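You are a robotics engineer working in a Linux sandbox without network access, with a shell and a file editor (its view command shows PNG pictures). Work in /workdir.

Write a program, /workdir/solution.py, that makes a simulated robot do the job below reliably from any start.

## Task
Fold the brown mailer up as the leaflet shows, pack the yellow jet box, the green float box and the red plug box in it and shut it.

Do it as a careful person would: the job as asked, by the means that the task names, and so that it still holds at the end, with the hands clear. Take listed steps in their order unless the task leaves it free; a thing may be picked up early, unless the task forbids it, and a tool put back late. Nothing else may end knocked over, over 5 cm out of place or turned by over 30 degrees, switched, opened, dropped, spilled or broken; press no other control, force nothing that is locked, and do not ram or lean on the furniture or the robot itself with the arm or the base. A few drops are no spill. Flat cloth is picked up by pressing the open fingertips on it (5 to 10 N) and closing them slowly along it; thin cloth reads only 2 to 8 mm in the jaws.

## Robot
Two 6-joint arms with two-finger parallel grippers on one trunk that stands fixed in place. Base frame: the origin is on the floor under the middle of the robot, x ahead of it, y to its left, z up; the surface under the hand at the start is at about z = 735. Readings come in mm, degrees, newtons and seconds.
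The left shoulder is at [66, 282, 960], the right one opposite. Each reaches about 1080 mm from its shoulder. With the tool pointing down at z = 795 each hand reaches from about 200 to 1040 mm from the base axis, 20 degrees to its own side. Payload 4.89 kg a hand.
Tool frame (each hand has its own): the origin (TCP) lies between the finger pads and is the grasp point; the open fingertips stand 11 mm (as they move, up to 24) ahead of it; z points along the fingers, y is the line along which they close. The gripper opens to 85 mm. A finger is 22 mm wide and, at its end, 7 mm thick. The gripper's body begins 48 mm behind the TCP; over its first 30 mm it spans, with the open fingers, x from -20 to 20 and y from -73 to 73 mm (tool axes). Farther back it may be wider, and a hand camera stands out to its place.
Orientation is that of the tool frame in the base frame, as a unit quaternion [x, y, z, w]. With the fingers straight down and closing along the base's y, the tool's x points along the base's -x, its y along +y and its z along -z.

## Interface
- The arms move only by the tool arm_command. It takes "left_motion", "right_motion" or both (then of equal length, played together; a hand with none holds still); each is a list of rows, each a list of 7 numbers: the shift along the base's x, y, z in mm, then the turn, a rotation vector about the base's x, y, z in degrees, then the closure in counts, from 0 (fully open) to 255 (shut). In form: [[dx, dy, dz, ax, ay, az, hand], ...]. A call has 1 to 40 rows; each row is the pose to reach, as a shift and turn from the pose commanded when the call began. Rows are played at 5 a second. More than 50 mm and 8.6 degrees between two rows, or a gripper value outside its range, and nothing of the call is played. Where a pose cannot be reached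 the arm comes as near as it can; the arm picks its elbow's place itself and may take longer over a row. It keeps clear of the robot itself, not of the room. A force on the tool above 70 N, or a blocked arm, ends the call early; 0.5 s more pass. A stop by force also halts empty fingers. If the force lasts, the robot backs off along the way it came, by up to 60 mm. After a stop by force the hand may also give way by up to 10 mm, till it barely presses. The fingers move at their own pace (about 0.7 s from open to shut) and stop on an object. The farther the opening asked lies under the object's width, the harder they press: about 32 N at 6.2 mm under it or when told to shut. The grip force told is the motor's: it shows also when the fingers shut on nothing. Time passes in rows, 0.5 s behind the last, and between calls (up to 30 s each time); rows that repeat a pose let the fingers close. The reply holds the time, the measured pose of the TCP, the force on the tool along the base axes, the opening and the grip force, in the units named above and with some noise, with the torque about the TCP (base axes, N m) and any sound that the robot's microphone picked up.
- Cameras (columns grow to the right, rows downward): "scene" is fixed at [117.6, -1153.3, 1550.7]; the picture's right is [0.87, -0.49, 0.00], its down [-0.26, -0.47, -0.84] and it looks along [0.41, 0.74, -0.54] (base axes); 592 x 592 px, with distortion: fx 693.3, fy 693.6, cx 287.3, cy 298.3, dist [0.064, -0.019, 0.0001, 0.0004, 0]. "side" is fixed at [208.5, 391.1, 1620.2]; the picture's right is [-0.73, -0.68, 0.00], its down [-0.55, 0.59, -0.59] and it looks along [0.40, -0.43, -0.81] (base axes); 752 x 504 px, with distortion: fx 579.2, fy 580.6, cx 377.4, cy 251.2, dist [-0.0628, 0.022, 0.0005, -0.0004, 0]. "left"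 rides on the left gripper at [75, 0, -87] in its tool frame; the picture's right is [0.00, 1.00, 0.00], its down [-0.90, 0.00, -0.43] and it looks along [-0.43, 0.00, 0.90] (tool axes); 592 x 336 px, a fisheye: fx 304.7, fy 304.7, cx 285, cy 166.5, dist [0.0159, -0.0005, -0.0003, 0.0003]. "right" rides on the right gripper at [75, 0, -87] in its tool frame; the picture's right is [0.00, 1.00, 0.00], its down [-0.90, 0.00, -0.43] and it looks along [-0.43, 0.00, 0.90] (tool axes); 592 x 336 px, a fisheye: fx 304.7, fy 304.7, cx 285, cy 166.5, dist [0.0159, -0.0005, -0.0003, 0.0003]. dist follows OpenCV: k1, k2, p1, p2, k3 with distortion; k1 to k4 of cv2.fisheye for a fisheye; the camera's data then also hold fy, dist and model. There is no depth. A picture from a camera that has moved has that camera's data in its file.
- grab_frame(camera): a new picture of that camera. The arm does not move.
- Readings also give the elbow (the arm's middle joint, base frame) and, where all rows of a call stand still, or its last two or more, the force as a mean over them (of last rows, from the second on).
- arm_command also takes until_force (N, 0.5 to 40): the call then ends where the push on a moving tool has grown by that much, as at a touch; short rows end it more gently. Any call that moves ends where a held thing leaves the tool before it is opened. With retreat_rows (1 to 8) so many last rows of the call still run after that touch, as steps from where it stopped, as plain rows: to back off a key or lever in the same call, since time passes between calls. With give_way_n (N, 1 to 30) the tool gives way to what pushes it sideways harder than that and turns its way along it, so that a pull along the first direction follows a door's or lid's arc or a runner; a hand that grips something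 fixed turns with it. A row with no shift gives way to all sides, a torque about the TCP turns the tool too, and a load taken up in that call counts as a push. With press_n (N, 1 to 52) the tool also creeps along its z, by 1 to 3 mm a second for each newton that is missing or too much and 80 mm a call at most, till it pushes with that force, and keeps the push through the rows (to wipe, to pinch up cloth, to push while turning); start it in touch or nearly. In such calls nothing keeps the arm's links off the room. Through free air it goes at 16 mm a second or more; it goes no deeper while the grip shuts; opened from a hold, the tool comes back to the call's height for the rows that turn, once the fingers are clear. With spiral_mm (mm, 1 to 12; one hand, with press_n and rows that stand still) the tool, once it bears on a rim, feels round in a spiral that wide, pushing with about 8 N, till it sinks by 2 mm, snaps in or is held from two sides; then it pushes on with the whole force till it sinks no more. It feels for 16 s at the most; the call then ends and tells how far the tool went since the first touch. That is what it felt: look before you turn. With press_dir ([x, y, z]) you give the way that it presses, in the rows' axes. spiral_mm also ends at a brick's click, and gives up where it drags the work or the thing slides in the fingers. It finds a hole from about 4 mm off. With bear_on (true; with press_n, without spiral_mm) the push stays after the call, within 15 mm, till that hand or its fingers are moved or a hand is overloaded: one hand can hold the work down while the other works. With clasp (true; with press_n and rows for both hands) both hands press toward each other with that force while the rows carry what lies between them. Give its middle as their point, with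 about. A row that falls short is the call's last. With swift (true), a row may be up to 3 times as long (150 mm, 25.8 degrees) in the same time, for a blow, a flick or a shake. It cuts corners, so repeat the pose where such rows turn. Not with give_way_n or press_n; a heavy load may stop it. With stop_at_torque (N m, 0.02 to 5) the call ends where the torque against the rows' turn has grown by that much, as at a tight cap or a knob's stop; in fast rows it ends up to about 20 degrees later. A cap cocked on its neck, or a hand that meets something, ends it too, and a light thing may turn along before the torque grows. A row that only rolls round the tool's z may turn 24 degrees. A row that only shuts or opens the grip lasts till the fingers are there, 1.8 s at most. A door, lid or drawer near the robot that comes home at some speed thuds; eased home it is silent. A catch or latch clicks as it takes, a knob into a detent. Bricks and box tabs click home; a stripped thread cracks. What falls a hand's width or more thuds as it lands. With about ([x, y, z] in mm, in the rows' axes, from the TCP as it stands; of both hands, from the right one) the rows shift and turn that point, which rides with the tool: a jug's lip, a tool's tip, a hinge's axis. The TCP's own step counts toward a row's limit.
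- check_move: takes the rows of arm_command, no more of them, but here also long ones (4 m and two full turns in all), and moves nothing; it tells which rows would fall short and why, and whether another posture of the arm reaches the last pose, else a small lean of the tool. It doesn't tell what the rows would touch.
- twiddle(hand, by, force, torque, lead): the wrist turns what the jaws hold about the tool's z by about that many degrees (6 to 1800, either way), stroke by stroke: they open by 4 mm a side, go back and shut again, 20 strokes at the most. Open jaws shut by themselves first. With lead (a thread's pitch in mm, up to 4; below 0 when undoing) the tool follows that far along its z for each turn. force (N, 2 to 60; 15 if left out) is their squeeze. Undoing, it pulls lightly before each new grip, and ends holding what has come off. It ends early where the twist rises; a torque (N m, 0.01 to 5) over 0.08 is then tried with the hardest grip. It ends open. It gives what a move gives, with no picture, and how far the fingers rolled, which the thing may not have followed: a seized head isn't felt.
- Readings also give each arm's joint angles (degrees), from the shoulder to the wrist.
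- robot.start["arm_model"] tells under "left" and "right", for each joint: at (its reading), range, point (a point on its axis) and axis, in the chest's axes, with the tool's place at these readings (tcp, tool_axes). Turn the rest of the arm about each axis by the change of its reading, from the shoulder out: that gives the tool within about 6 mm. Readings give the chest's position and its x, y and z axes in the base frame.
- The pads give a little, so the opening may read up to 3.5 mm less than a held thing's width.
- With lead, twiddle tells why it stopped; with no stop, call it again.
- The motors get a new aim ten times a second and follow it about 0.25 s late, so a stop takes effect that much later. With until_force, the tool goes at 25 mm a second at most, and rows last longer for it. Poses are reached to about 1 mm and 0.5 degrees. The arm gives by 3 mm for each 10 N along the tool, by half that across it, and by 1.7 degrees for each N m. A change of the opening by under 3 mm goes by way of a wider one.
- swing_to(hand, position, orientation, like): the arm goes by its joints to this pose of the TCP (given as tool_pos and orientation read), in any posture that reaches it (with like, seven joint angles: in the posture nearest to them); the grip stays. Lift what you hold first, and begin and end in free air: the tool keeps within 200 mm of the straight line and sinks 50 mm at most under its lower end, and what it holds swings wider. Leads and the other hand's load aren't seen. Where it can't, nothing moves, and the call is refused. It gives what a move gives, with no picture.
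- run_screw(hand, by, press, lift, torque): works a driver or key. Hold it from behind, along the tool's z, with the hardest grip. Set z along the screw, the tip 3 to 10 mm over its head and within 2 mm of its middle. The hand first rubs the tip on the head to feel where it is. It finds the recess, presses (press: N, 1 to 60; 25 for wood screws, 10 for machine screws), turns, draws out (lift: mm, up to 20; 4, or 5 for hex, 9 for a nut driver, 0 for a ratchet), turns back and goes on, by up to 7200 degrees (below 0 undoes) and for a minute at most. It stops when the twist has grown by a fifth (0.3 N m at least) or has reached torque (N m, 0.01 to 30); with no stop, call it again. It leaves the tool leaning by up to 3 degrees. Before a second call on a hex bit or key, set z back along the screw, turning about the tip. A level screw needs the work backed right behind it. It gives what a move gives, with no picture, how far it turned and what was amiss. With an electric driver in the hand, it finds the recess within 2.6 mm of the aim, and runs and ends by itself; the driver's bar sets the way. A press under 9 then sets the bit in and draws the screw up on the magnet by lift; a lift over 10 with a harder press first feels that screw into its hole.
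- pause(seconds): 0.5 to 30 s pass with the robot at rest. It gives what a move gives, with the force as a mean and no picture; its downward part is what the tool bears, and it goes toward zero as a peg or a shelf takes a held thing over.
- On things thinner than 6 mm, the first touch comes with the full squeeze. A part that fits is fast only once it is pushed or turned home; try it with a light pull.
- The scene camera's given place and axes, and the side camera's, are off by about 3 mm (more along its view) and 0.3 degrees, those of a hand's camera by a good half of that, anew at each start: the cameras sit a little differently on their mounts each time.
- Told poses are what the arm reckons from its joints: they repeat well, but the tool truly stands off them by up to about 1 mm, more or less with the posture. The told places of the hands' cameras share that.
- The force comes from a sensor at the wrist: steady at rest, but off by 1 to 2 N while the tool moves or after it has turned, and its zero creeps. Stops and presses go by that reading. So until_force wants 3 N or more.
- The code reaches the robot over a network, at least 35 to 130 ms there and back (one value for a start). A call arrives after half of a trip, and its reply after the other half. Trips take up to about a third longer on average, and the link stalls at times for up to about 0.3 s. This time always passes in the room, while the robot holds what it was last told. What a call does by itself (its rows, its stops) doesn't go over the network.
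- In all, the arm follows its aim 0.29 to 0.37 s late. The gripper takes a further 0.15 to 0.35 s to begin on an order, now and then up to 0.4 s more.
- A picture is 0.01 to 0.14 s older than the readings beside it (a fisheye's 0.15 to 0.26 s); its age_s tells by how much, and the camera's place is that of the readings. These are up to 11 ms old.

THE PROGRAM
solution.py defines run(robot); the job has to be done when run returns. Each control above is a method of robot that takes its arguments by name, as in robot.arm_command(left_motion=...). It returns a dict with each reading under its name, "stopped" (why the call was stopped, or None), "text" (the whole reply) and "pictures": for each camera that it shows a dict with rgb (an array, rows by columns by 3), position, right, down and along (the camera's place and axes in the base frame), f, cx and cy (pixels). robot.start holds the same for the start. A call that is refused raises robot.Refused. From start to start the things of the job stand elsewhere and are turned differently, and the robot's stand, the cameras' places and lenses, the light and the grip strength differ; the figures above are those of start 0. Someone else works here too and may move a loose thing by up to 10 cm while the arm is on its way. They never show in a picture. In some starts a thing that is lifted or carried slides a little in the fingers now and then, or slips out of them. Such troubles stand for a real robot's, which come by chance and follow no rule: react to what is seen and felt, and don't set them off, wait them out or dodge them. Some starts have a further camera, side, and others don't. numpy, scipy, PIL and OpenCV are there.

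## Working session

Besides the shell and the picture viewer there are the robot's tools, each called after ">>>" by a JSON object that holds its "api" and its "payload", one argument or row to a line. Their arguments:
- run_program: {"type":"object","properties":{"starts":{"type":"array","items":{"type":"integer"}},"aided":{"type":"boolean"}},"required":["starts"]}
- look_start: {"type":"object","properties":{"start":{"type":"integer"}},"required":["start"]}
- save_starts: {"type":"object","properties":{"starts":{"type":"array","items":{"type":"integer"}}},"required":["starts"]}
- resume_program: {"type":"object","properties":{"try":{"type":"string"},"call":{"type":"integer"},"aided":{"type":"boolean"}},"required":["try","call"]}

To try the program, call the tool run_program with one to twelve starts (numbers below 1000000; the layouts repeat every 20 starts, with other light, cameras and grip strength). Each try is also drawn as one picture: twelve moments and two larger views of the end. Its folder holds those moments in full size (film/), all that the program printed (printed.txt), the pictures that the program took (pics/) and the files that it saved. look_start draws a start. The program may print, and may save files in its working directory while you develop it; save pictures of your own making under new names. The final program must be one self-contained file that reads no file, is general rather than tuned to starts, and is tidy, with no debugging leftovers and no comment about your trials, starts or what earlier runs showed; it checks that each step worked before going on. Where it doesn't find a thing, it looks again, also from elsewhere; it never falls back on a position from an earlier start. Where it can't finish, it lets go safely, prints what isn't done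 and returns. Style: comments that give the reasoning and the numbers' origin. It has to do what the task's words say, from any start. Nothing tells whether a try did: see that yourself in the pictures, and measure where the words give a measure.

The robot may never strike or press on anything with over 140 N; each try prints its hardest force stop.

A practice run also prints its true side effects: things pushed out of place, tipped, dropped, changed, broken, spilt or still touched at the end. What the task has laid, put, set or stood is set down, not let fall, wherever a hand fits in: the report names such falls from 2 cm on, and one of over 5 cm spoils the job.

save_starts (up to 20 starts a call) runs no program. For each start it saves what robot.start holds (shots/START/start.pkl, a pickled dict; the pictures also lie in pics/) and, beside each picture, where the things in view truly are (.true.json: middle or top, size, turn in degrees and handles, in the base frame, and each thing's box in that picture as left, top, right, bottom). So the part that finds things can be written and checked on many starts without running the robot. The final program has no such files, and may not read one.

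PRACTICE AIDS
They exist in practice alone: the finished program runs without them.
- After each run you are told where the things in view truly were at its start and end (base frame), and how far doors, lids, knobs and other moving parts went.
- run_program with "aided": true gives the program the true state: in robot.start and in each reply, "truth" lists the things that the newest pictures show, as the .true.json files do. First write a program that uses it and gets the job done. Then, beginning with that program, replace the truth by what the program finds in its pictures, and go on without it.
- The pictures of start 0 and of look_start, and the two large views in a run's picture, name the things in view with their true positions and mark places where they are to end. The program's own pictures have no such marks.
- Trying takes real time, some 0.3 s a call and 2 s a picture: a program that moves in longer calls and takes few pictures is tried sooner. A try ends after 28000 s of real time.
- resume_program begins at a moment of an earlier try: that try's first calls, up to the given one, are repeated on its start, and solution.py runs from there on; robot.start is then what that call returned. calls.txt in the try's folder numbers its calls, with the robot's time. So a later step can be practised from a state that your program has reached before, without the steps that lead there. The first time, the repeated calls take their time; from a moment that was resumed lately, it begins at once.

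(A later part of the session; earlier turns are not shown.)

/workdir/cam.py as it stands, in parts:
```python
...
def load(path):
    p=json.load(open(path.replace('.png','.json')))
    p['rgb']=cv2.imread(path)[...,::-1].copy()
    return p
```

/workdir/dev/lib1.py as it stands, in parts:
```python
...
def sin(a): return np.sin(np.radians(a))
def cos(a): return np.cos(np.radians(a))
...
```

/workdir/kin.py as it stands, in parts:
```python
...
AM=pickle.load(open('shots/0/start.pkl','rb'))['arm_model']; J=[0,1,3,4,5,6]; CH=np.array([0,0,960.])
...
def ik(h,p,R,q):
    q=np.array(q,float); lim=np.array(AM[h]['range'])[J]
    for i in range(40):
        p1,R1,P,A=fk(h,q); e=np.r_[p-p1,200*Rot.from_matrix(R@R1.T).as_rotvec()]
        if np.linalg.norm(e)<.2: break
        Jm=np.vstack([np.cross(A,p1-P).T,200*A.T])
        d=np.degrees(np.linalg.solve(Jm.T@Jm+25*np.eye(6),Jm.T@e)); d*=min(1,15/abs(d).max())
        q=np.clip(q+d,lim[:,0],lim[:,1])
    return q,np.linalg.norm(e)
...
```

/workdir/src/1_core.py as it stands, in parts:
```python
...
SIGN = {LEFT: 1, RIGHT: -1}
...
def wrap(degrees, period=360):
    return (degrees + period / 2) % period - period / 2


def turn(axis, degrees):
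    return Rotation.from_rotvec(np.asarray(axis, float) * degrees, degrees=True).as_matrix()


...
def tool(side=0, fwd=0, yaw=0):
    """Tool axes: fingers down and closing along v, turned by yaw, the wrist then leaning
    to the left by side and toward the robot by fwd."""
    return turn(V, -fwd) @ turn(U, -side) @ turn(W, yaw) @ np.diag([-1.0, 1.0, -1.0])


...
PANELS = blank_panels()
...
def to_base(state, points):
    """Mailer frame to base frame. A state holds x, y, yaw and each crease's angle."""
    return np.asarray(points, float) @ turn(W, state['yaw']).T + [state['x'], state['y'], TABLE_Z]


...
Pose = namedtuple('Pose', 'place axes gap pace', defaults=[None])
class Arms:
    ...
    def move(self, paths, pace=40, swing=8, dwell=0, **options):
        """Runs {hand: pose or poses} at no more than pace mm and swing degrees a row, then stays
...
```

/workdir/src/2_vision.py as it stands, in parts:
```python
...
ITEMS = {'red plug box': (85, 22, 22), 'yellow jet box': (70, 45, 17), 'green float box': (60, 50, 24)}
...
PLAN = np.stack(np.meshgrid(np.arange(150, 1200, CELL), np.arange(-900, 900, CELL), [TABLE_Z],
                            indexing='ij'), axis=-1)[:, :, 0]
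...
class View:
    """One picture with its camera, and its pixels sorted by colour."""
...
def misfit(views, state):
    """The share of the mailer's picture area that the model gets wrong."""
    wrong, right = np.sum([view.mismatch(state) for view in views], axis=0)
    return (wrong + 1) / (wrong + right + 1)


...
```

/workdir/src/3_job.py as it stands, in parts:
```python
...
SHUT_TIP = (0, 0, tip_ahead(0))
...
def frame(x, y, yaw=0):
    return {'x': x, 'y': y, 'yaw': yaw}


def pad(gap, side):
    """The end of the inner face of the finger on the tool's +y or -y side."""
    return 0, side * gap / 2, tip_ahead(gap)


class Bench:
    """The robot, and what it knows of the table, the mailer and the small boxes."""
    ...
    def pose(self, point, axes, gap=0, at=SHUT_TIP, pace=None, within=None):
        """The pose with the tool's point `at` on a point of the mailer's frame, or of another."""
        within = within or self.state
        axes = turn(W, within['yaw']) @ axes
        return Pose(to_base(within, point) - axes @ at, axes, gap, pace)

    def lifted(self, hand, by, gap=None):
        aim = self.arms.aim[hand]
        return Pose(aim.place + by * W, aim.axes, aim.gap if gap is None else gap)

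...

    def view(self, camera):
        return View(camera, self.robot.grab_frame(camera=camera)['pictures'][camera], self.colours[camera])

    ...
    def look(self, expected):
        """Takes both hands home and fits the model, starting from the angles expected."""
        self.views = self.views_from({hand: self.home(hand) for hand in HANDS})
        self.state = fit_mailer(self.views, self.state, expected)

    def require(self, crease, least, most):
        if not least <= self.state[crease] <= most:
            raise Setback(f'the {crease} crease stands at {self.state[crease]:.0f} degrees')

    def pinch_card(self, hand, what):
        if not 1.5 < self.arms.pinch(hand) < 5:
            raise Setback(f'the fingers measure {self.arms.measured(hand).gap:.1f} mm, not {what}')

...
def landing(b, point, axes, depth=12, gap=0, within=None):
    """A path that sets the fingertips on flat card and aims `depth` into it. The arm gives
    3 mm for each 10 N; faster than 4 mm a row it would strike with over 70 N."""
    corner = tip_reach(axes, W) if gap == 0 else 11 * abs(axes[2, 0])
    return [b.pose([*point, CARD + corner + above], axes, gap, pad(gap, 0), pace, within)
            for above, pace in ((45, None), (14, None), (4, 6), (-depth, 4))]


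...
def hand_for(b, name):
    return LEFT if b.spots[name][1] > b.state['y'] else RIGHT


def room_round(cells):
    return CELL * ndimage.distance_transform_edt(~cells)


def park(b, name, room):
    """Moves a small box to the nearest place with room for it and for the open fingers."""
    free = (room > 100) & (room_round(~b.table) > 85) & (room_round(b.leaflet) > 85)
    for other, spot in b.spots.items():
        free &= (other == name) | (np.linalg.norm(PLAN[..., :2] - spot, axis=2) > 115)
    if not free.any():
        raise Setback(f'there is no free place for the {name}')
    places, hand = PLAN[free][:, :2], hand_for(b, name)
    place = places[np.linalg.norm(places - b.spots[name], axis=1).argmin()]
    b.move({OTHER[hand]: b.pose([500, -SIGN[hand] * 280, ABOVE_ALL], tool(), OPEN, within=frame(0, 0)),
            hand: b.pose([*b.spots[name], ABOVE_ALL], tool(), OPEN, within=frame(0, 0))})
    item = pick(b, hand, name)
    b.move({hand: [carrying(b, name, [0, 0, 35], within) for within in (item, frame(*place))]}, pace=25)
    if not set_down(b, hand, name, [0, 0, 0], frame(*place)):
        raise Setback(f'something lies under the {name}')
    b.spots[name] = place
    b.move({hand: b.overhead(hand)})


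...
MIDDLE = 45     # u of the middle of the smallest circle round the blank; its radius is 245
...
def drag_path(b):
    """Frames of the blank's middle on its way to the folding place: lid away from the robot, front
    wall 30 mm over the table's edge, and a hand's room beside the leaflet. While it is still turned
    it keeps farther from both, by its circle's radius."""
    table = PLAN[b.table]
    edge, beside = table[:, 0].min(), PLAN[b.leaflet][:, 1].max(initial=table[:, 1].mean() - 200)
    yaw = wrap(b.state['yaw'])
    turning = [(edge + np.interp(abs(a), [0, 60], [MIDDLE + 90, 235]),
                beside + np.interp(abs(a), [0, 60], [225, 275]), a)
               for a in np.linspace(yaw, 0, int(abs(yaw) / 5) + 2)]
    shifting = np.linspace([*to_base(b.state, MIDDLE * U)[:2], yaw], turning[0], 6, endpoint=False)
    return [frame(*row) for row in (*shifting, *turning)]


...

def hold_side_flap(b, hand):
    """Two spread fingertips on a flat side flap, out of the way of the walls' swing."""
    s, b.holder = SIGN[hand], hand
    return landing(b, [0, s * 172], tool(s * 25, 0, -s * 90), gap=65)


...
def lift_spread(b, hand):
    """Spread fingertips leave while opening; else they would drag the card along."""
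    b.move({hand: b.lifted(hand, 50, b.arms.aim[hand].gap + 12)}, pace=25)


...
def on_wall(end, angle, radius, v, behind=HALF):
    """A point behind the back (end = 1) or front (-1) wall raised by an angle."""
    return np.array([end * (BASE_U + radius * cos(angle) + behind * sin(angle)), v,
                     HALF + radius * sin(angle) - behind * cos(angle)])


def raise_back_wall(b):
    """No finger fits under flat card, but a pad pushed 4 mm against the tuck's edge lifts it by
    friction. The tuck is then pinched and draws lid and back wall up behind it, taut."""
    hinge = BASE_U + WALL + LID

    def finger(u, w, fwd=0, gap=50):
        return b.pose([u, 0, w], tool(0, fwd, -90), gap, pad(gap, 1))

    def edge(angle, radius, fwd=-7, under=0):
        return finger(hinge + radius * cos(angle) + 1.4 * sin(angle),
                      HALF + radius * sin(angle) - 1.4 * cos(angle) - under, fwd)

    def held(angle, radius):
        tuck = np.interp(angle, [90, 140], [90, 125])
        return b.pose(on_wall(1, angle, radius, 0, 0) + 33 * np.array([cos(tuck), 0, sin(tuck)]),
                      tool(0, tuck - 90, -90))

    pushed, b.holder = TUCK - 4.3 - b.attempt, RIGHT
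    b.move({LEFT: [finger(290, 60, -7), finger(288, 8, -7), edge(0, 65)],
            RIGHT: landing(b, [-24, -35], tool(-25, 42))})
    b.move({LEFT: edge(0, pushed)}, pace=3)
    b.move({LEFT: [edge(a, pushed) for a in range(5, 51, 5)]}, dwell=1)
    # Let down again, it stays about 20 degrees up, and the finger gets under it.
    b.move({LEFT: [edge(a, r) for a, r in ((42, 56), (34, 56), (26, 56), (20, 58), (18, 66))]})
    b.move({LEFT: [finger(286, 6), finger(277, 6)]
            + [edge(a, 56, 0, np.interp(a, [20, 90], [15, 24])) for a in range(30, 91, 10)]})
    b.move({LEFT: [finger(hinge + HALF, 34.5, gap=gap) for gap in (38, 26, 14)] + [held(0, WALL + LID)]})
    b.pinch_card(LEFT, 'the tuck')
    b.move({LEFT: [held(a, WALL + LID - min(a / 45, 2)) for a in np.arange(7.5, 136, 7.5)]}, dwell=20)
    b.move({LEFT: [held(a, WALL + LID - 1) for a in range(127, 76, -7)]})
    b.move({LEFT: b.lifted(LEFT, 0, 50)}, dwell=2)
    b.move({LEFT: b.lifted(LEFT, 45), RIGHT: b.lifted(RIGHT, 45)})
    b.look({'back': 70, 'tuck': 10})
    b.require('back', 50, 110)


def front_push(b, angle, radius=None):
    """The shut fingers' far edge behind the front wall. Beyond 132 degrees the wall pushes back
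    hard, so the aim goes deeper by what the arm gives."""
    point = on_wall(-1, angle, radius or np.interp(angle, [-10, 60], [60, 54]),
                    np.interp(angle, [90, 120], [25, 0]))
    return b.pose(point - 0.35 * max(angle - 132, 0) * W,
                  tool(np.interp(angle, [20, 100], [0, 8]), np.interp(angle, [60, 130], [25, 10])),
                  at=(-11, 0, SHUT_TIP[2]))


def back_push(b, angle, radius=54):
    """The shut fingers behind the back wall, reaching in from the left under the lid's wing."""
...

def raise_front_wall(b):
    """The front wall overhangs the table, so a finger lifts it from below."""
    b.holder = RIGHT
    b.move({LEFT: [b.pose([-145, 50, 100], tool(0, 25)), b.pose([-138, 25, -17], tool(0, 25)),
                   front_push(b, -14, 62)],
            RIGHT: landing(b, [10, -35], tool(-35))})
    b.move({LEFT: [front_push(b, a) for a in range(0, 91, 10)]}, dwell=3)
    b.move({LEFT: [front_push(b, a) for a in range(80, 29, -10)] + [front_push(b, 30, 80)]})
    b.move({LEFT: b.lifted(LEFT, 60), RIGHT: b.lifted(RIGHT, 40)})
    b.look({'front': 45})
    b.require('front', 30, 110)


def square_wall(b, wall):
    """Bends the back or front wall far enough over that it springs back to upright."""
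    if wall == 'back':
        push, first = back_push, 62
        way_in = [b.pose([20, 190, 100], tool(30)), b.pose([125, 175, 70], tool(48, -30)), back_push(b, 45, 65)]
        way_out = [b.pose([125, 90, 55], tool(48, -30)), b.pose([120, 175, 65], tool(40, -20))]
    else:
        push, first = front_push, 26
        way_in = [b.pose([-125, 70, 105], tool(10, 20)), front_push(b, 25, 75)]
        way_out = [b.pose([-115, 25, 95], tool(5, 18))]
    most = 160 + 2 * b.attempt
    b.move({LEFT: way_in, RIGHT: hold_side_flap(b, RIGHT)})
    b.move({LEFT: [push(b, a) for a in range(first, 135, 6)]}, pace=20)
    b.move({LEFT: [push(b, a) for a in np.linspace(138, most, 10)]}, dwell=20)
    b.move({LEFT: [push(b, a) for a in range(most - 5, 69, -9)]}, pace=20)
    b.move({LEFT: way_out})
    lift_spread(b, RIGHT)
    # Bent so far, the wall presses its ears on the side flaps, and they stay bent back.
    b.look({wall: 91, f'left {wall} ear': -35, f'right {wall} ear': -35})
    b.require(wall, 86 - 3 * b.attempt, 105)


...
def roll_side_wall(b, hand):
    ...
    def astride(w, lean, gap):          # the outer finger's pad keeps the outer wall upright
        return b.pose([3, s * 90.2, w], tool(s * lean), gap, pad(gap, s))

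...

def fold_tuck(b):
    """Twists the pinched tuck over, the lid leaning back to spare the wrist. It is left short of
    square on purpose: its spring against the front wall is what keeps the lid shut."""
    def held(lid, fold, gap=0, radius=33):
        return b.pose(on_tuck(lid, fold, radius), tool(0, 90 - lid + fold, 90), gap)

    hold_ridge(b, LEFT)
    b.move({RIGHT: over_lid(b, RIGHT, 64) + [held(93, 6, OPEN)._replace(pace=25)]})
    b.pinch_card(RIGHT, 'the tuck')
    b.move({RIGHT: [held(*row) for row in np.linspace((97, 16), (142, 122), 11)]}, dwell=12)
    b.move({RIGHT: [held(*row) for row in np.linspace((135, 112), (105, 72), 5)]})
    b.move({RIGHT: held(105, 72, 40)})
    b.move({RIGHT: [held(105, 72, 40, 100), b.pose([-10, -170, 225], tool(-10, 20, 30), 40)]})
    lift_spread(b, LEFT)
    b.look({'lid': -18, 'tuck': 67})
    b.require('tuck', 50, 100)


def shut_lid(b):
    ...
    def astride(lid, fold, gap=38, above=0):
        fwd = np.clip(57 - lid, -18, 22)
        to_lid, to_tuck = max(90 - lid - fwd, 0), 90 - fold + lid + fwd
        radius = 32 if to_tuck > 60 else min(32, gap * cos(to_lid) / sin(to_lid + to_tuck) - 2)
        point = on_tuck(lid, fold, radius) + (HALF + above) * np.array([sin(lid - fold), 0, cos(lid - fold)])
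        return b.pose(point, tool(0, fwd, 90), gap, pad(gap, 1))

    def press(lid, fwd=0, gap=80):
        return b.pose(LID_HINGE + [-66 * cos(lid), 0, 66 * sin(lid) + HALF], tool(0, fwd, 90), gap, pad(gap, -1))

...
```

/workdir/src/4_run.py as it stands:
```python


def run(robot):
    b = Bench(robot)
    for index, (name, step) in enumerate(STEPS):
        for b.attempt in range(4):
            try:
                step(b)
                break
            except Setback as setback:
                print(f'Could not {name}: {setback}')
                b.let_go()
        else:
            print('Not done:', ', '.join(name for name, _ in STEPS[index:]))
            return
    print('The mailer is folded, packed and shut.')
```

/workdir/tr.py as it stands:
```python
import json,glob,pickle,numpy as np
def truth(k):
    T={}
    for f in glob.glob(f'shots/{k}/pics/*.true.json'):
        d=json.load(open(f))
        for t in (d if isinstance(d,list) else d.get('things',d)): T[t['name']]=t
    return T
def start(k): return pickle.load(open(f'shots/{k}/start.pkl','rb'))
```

```bash
cd /workdir; export OMP_NUM_THREADS=1; python3 -c "
import kin; print(kin.AM['left']['range'])"; time python3 dry2.py 'range(20)'
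```

```text
[[-170.0, 170.0], [-95.0, 112.0], [0.0, 0.0], [2.0, 164.0], [-66.0, 273.0], [-170.0, 170.0], [-175.0, 175.0]]
== 0 xe=520.0 yl=-220.0 xl=270.0
  park yello [610. 318.]->[610. 380.]
  park green [765. 219.]->[765. 285.]
  drag: card-leaflet 62>62 wall 118 at 610,5
  raise the back wall: lshort=-208 lelb=2
== 1 xe=515.0 yl=-190.0 xl=310.0
  park green [585. 207.]->[600. 410.]
  drag: card-leaflet 77>67 wall 15 at 605,35
  raise the back wall: lshort=-9 lelb=2
== 2 xe=570.0 yl=-130.0 xl=295.0
  park yello [862. 292.]->[865. 375.]
  drag: card-leaflet 11>11 wall 104 at 660,95
  raise the back wall: lshort=-279 lelb=2
  shut the lid: rshort=-706 rself=-57 relb=-4
== 3 xe=405.0 yl=-230.0 xl=305.0
  park yello [602. 192.]->[645. 275.]
  park green [760. 122.]->[795. 215.]
  drag: card-leaflet 62>62 wall 100 at 495,-5
== 4 xe=465.0 yl=-185.0 xl=320.0
  park red p [ 647. -239.]->[ 695. -275.]
  park yello [810. 238.]->[845. 260.]
  park green [646. 343.]->[690. 365.]
  drag: card-leaflet 32>32 wall 138 at 555,40
== 5 xe=350.0 yl=-140.0 xl=295.0
  park yello [486. 317.]->[495. 455.]
  park green [640. 396.]->[640. 450.]
  drag: card-leaflet 72>63 wall 6 at 440,85
  raise the front wall: lelb=8
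  square the front wall: lelb=5
  fold the left ears in: lself=7 lelb=-2
  fold the left wing: lelb=9
== 6 xe=375.0 yl=-250.0 xl=250.0
  park green [685. 160.]->[755. 195.]
  drag: card-leaflet 9>9 wall 81 at 465,-25
  fold the right ears in: relb=7
== 7 xe=420.0 yl=-235.0 xl=310.0
  park yello [795.  95.]->[845. 325.]
  park green [558. 214.]->[595. 355.]
  drag: card-leaflet 63>45 wall 43 at 631,78
  drag: card-leaflet 47>47 wall 92 at 510,-10
== 8 xe=460.0 yl=-270.0 xl=290.0
  park yello [626. 184.]->[700. 235.]
  drag: card-leaflet 42>42 wall 83 at 550,-45
== 9 xe=470.0 yl=-185.0 xl=300.0
  park yello [554. 302.]->[555. 415.]
  drag: card-leaflet 64>36 wall 43 at 691,133
  drag: card-leaflet 38>35 wall 72 at 568,48
  drag: card-leaflet 80>80 wall 136 at 560,40
== 10 xe=410.0 yl=-230.0 xl=320.0
  park red p [ 492. -338.]->[ 495. -380.]
  park yello [544. 219.]->[635. 320.]
  park green [644. 203.]->[740. 270.]
  drag: card-leaflet 54>54 wall 93 at 500,-5
== 11 xe=470.0 yl=-90.0 xl=300.0
  park red p [ 660. -151.]->[ 680. -210.]
  park yello [618. 336.]->[620. 505.]
  drag: card-leaflet 28>28 wall 105 at 560,135
  fold the left ears in: lelb=11
  shut the lid: rshort=-107 relb=2
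== 12 xe=415.0 yl=-205.0 xl=265.0
  park red p [ 582. -302.]->[ 600. -340.]
  park yello [498. 269.]->[500. 395.]
  drag: card-leaflet 19>19 wall 109 at 505,20
  fold the left ears in: lelb=12
== 13 xe=510.0 yl=-120.0 xl=255.0
  park green [600. 438.]->[600. 480.]
  drag: card-leaflet 18>18 wall 45 at 600,105
  shut the lid: rshort=-700 rself=-57 relb=-4
== 14 xe=420.0 yl=-140.0 xl=230.0
  square the front wall: lelb=12
  fold the left ears in: lelb=7
== 15 xe=420.0 yl=-280.0 xl=320.0
  park yello [500. 207.]->[505. 355.]
  drag: card-leaflet 122>91 wall 56 at 510,-55
  fold the right ears in: relb=9
== 16 xe=470.0 yl=-75.0 xl=280.0
  park red p [ 565. -117.]->[ 565. -225.]
  park green [550. 420.]->[555. 525.]
  drag: card-leaflet 18>18 wall 55 at 560,150
  raise the front wall: lelb=11
  square the front wall: lelb=11
  fold the left ears in: lelb=10
  shut the lid: rshort=-299 relb=2
== 17 xe=425.0 yl=-260.0 xl=285.0
  park yello [543. 240.]->[570. 335.]
  park green [723.  82.]->[815. 175.]
  drag: card-leaflet 12>12 wall 132 at 515,-35
  fold the right ears in: relb=12
== 18 xe=370.0 yl=-285.0 xl=330.0
  park yello [514. 236.]->[515. 310.]
  park green [727. 135.]->[745. 175.]
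  drag: card-leaflet 29>29 wall 54 at 460,-60
  raise the back wall: relb=8
  fold the right ears in: rself=38 relb=3
== 19 xe=525.0 yl=-225.0 xl=305.0
  park yello [722. 230.]->[765. 280.]
  park green [859. 140.]->[910. 215.]
  drag: card-leaflet 44>44 wall 117 at 615,0
  lay the blank ready: lshort=-220 lelb=2
  raise the back wall: lshort=-253 lelb=2
real	0m27.993s
user	0m54.268s
sys	0m0.643s
```

```bash
cd /workdir; export OMP_NUM_THREADS=1; cat > ed.py <<'EOF'
def ed(p,*pairs):
    p='/workdir/src/'+p+'.py' if '/' not in p and '.' not in p else p; s=open(p).read()
    for a,b in zip(pairs[::2],pairs[1::2]):
        assert s.count(a)==1,(s.count(a),a)
        s=s.replace(a,b)
    open(p,'w').write(s)
def func(p,name,new):
    """replace top-level def `name` (up to the next top-level statement)"""
    import re
    p='/workdir/src/'+p+'.py'; s=open(p).read()
    m=re.search(r'^(def|class) '+name+r'\b.*?(?=\n\n\n\S|\Z)',s,re.S|re.M); assert m,name
    open(p,'w').write((s[:m.start()]+new.strip('\n')+(s[m.end():] or '\n')) if new else s[:m.start()]+s[m.end()+3:])
EOF
python3 - <<'EOF'
from ed import *
ed('3_job',
'''    def view(self, camera):''','''    def near_hand(self):
        """It reaches beyond the mailer best, while the other has more room in front of it."""
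        return LEFT if self.state['y'] > 0 else RIGHT

    def view(self, camera):''',
'''    turning = [(edge + np.interp(abs(a), [0, 60], [MIDDLE + 90, 235]),''',
'''    inset = np.interp(edge, [380, 560], [102, 80])      # keeps the work well within reach
    turning = [(edge + np.interp(abs(a), [0, 60], [MIDDLE + inset, 235]),''',
'wall 30 mm over','wall over')
func('3_job','raise_back_wall','''
def raise_back_wall(b):
    """No finger fits under flat card, but a pad pushed 4 mm against the tuck's edge lifts it by
    friction. The tuck is then pinched and draws lid and back wall up behind it, taut."""
    hand, hinge = b.near_hand(), BASE_U + WALL + LID
    s, b.holder = SIGN[hand], OTHER[hand]

    def finger(u, w, fwd=0, gap=76):        # the far one; leaning back lifts the near one off the card
        return b.pose([u, 0, w], tool(0, fwd, -s * 90), gap, pad(gap, s))

    def edge(angle, radius, fwd=-4.5, under=0):
        return finger(hinge + radius * cos(angle) + 1.4 * sin(angle),
                      HALF + radius * sin(angle) - 1.4 * cos(angle) - under, fwd)

    def held(angle, radius):
        tuck = np.interp(angle, [90, 140], [90, 125])
        return b.pose(on_wall(1, angle, radius, 0, 0) + 33 * np.array([cos(tuck), 0, sin(tuck)]),
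                      tool(0, tuck - 90, -s * 90))

    pushed = TUCK - 4.3 - b.attempt
    b.move({hand: [finger(290, 60, -4.5), finger(288, 8, -4.5), edge(0, 65)],
            b.holder: landing(b, [-24, -s * 35], tool(-s * 25, 42))})
    b.move({hand: edge(0, pushed)}, pace=3)
    b.move({hand: [edge(a, pushed) for a in range(5, 51, 5)]}, dwell=1)
    # Let down again, it stays about 20 degrees up, and the finger gets under it.
    b.move({hand: [edge(a, r) for a, r in ((42, 56), (34, 56), (26, 56), (20, 58), (18, 66))]})
    b.move({hand: [finger(286, 6), finger(277, 6)]
            + [edge(a, 56, 0, np.interp(a, [20, 90], [15, 24])) for a in range(30, 91, 10)]})
    b.move({hand: [finger(hinge + HALF, 34.5, gap=gap) for gap in range(62, 13, -12)] + [held(0, WALL + LID)]})
    b.pinch_card(hand, 'the tuck')
    b.move({hand: [held(a, WALL + LID - min(a / 45, 2)) for a in np.arange(7.5, 136, 7.5)]}, dwell=20)
    b.move({hand: [held(a, WALL + LID - 1) for a in range(127, 76, -7)]})
    b.move({hand: b.lifted(hand, 0, 50)}, dwell=2)
    b.move({each: b.lifted(each, 45) for each in HANDS})
    b.look({'back': 70, 'tuck': 10})
    b.require('back', 50, 110)
''')
func('3_job','front_push','''
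def front_push(b, angle, radius=None):
    """The shut fingers' far edge behind the front wall. Beyond 132 degrees the wall pushes back
    hard, so the aim goes deeper by what the arm gives."""
    s = -SIGN[b.holder]
    point = on_wall(-1, angle, radius or np.interp(angle, [-10, 60], [60, 54]),
                    s * np.interp(angle, [90, 120], [25, 0]))
    return b.pose(point - 0.35 * max(angle - 132, 0) * W,
                  tool(s * np.interp(angle, [20, 100], [0, 8]), np.interp(angle, [60, 130], [25, 10])),
                  at=(-11, 0, SHUT_TIP[2]))
''')
func('3_job','raise_front_wall','''
def raise_front_wall(b):
    """The front wall overhangs the table, so a finger lifts it from below."""
    b.holder = b.near_hand()
    hand, s = OTHER[b.holder], -SIGN[b.holder]
    b.move({hand: [b.pose([-145, s * 50, 100], tool(0, 25)), b.pose([-138, s * 25, -17], tool(0, 25)),
                   front_push(b, -14, 62)],
            b.holder: landing(b, [10, -s * 35], tool(-s * 35))})
    b.move({hand: [front_push(b, a) for a in range(0, 91, 10)]}, dwell=3)
    b.move({hand: [front_push(b, a) for a in range(80, 29, -10)] + [front_push(b, 30, 80)]})
    b.move({each: b.lifted(each, 55) for each in HANDS})
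    b.look({'front': 45})
    b.require('front', 30, 110)
''')
ed('3_job','''        push, first = back_push, 62
''','''        push, first, b.holder = back_push, 62, RIGHT
''','''        push, first = front_push, 26
        way_in = [b.pose([-125, 70, 105], tool(10, 20)), front_push(b, 25, 75)]
        way_out = [b.pose([-115, 25, 95], tool(5, 18))]
    most = 160 + 2 * b.attempt
    b.move({LEFT: way_in, RIGHT: hold_side_flap(b, RIGHT)})
    b.move({LEFT: [push(b, a) for a in range(first, 135, 6)]}, pace=20)
    b.move({LEFT: [push(b, a) for a in np.linspace(138, most, 10)]}, dwell=20)
    b.move({LEFT: [push(b, a) for a in range(most - 5, 69, -9)]}, pace=20)
    b.move({LEFT: way_out})
    lift_spread(b, RIGHT)
''','''        push, first, b.holder = front_push, 26, b.near_hand()
        way_out = [b.pose([-120, -SIGN[b.holder] * 45, 100], tool(0, 18))]
        way_in = way_out + [front_push(b, 25, 75)]
    hand, most = OTHER[b.holder], 160 + 2 * b.attempt
    b.move({hand: way_in, b.holder: hold_side_flap(b)})
    b.move({hand: [push(b, a) for a in range(first, 135, 6)]}, pace=20)
    b.move({hand: [push(b, a) for a in np.linspace(138, most, 10)]}, dwell=20)
    b.move({hand: [push(b, a) for a in range(most - 5, 69, -9)]}, pace=20)
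    b.move({hand: way_out})
    lift_spread(b, b.holder)
''','''def hold_side_flap(b, hand):''','def hold_side_flap(b):','''    s, b.holder = SIGN[hand], hand
    return landing(''','''    s = SIGN[b.holder]
    return landing(''')
s=open('src/3_job.py').read(); i=s.index('def fold_tuck'); j=s.index('STEPS =')
t=s[i:j].replace('RIGHT','hand').replace('LEFT','OTHER[hand]').replace('fold, 90)','fold, -s * 90)').replace('fwd, 90)','fwd, -s * 90)').replace('pad(gap, 1)','pad(gap, -s)').replace('pad(gap, -1)','pad(gap, s)').replace('[-10, -170, 225], tool(-10, 20, 30)','[-10, s * 170, 225], tool(s * 10, 20, -s * 30)')
t=t.replace('"""\n    def ','"""\n    hand = b.near_hand()\n    s = SIGN[hand]\n\n    def ')
open('src/3_job.py','w').write(s[:i]+t+s[j:])
ed('kin.py','''        q=np.clip(q+d,lim[:,0],lim[:,1])''','''        if q[2]+d[2]<2 or q[2]+d[2]>164:
            d2=np.clip(q[2]+d[2],2,164)-q[2]; e2=e-Jm[:,2]*np.radians(d2); Jm[:,2]=0
            d=np.degrees(np.linalg.solve(Jm.T@Jm+25*np.eye(6),Jm.T@e2)); d*=min(1,15/(abs(d).max()+1e-9)); d[2]=d2
        q=np.clip(q+d,lim[:,0],lim[:,1])''')
ed('dry2.py','160-r.q','164-r.q','XE={}','XE={5:380}','np.lin','np.lin') if 0 else ed('dry2.py','160-r.q','164-r.q','XE={}','XE={5:380}')
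EOF
python3 dry2.py 'range(20)' | grep -v -e park -e drag
```

```text
== 0 xe=520.0 yl=-220.0 xl=270.0
== 1 xe=515.0 yl=-190.0 xl=310.0
== 2 xe=570.0 yl=-130.0 xl=295.0
== 3 xe=405.0 yl=-230.0 xl=305.0
== 4 xe=465.0 yl=-185.0 xl=320.0
== 5 xe=380 yl=-140.0 xl=265.0
  fold the left ears in: lelb=7
== 6 xe=375.0 yl=-250.0 xl=250.0
== 7 xe=420.0 yl=-235.0 xl=310.0
== 8 xe=460.0 yl=-270.0 xl=290.0
== 9 xe=470.0 yl=-185.0 xl=300.0
== 10 xe=410.0 yl=-230.0 xl=320.0
== 11 xe=470.0 yl=-90.0 xl=300.0
== 12 xe=415.0 yl=-205.0 xl=265.0
== 13 xe=510.0 yl=-120.0 xl=255.0
== 14 xe=420.0 yl=-140.0 xl=230.0
  fold the left ears in: lelb=11
== 15 xe=420.0 yl=-280.0 xl=320.0
== 16 xe=470.0 yl=-75.0 xl=280.0
== 17 xe=425.0 yl=-260.0 xl=285.0
== 18 xe=370.0 yl=-285.0 xl=330.0
  fold the right ears in: relb=8
== 19 xe=525.0 yl=-225.0 xl=305.0
  lay the blank ready: lshort=-13 lelb=2
  raise the back wall: relb=12
```

```bash
cd /workdir; python3 - <<'EOF'
from ed import *
ed('3_job','''    free = (room > 100) & (room_round(~b.table) > 85) & (room_round(b.leaflet) > 85)
''','''    hand = hand_for(b, name)
    reach = np.linalg.norm(PLAN[..., :2] - [66, SIGN[hand] * 282], axis=2)      # from the shoulder
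    free = (room > 100) & (room_round(~b.table) > 85) & (room_round(b.leaflet) > 85) & (reach < 810)
''','places, hand = PLAN[free][:, :2], hand_for(b, name)','places = PLAN[free][:, :2]')
EOF
cat > dev/harness.py <<'EOF'

# ---------------- dev harness
import sys as _sys, pickle as _pk, time as _tm
_F=open('log.txt','w'); _N={'call':0,'pic':0,'look':0}; _T={}; _OLD={}; _B=[]; _T0=_tm.time(); _LOOKS=[]
def _say(*a): print(*a,file=_F,flush=True)
def _short(n):
    w=n.split(); return {'front':'F','back':'B','lid':'Lid','tuck':'T'}[n] if len(w)==1 else w[0][0].upper()+''.join(x[0] for x in w[1:])
def _truth(o):
    for t in o.get('truth',[]):
        n=t['name']
        if 'now' in t: _T[n[13:].replace('wall top','top').replace(' wall','').replace('lid wing','wing').replace(' flap','')]=t['now']
        elif n=='brown mailer': _T.update(x=t['centre'][0],y=t['centre'][1],yaw=wrap(t['yaw']+90),tilt=t['tilt'])
        elif n in ITEMS: _T[n]=(*t['centre'],t['yaw'],t['tilt'])
    ch={k:v for k,v in _T.items() if (v!=_OLD.get(k) if k in ITEMS else abs(v-_OLD.get(k,0))>(1.5 if k in PANELS else .8))}; _OLD.update(ch)
    return ' '.join(f'{k[:3]}={[round(x) for x in v]}'.replace(' ','') if k in ITEMS else f'{_short(k) if k in PANELS else k}={v:.0f}' for k,v in ch.items())
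def _where():
    f=_sys._getframe(2)
    while f.f_code.co_name in('_send','move','pinch','view','views_from','<listcomp>','arm_command','grab_frame'): f=f.f_back
    return f'{f.f_code.co_name[:12]}+{f.f_lineno-f.f_code.co_firstlineno}'
class _Rob:
    def __init__(s,r): s.r=r; s.Refused=r.Refused; s.start=r.start
    def arm_command(s,**k):
        _N['call']+=1; o=s.r.arm_command(**k); b=_B[0]; t=f"{_N['call']} {_where()} t={o['t']:.0f}"; st=b.state or frame(0,0); A=turn(W,st['yaw'])
        for h in HANDS:
            if h+'_motion' not in k and not o['stopped']: continue
            p=np.array(o[h+'_tool_pos']); z=Rotation.from_quat(o[h+'_orientation']).as_matrix()[:,2]; aim=b.arms.aim[h].place+k.get(h+'_motion',[[0,0,0]])[-1][:3]
            t+=f" |{h[0]}{np.round((p+24*z-to_base(st,[0,0,0]))@A).astype(int).tolist()} e{np.round((p-aim)@A,1).tolist()} F{np.round(np.array(o[h+'_wrist_force'])@A).astype(int).tolist()} o{o[h+'_opening']}".replace(', ',',')
        if o['stopped']: t+=' STOP:'+str(o['stopped'])[:70]
        for ln in o['text'].split('\n'):
            if not ln.startswith(('t:','left_','right_','chest','stopped','stops so far','left joints allow','right joints allow')): t+=' TXT:'+ln[:150]
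        _say(t,_truth(o)); return o
    def grab_frame(s,camera):
        _N['call']+=1; o=s.r.grab_frame(camera=camera); o['pictures'][camera]['n']=_N['pic']; t=_truth(o)
        if t: _say(_N['call'],'pic',_N['pic'],t)
        _N['pic']+=1; return o
    def __getattr__(s,n):
        def f(**k): _N['call']+=1; o=getattr(s.r,n)(**k); _say(_N['call'],n,_truth(o)); return o
        return f
def _rec(kind,views,**k):
    _LOOKS.append(dict(kind=kind,pics=[v.picture.get('n') for v in views],truth=dict(_T),colours=_B[0].colours,**k)); _pk.dump(_LOOKS,open('looks.pkl','wb'))
def _report(views,st):
    e=' '.join(f"{k}{wrap(st[k]-_T[k]):+.1f}" if k in _T else f'{k}={st[k]:.1f}' for k in('x','y','yaw'))
    e+=' '+' '.join(f"{_short(k)}={st[k]:.0f}"+(f"/{_T[k]:.0f}" if k in _T else '') for k in PANELS if k in st and abs(st[k]-_T.get(k,0))>(4 if _T else 8))
    _say('LOOK',[v.picture.get('n') for v in views],e,f'misfit={misfit(views,st):.3f}')
_fm=fit_mailer
def fit_mailer(views,state,expected,*a,**k):
    st=_fm(views,state,expected,*a,**k); _rec('look',views,state=dict(state),expected=expected,result=st); _report(views,st); return st
_fo=fit_outline
def fit_outline(views,state,doubt,*a,**k):
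    st=_fo(views,state,doubt,*a,**k); who=_sys._getframe(1).f_code.co_name
    if who in('survey','lay_ready','calibrate','locate_blank'):
        _rec(who,views,state=dict(state),doubt=doubt,result=st); _report(views,st)
        if who=='calibrate': _say('MOUNT',[[round(st[h,k],2) for k in range(6)] for h in HANDS])
    return st
_fi=fit_item
def fit_item(view,state,name,near,*a,**k):
    r=_fi(view,state,name,near,*a,**k); _rec('item',[view],state=dict(state),name=name,near=near,result=r); t=_T.get(name)
    _say('ITEM',view.picture.get('n'),name[:3],r if r is None or t is None else np.round([r[0]-t[0],r[1]-t[1],wrap(r[2]-t[3],180)],1)); return r
_init=Bench.__init__
def _binit(b,robot):
    _B.append(b)
    if _RESUME: robot.start={**robot.start,'pictures':{}}
    _init(b,robot)
    if _RESUME:
        d=_pk.load(open(f'/workdir/runs/{_RESUME[0]}/step{_RESUME[1]}.pkl','rb')); _N['call']=d.pop('call')
        b.arms.aim={h:Pose(*p) for h,p in d.pop('aim').items()}; _T.update(d.pop('truth')); d['views']=[View(c,p,d['colours'][c]) for c,p in d['views']]; b.__dict__.update(d)
Bench.__init__=_binit
def _wrap(i,name,step):
    def f(b):
        if _RESUME and i<_RESUME[1] or i in _SKIP: return
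        if i>_LAST: raise SystemExit(0)
        _say(f"STEP {i} {name} try {b.attempt} call {_N['call']} real {_tm.time()-_T0:.0f}")
        if not b.attempt:
            d={k:v for k,v in b.__dict__.items() if k not in('robot','arms','move','attempt')}
            _pk.dump(dict(d,views=[(v.camera,v.picture) for v in b.views],call=_N['call'],aim={h:tuple(p) for h,p in b.arms.aim.items()},truth=dict(_T)),open(f'step{i}.pkl','wb'))
        try: step(b)
        except Setback as e:
            _say('SETBACK',name,e); _N['sb']=_N.get('sb',0)+1
            if _N['sb']>=_ABORT: print('ABORT',name,e); b.robot.grab_frame(camera='scene'); raise SystemExit(0)
            raise
    return name,f
STEPS=[_wrap(i,*x) for i,x in enumerate(STEPS)]
_run=run
def run(robot): _truth(robot.start); _run(_Rob(robot))
EOF
cat > build.sh <<'EOF'
# build.sh            -> clean solution.py ;  build.sh "cfg python" -> with harness
cat src/1_core.py src/2_vision.py src/3_job.py src/4_run.py > solution.py
if [ -n "$1" ]; then printf '\n_RESUME=None;_LAST=99;_ABORT=1;_SKIP=()\n%s\n' "$1" >> solution.py; cat dev/harness.py $2 >> solution.py; fi
python3 -m py_compile solution.py && wc -l solution.py
EOF
sh build.sh "_LAST=4"; df -h . | tail -1
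```

```text
1170 solution.py
/dev/vda        252G  1.6G   80G   2% /
```

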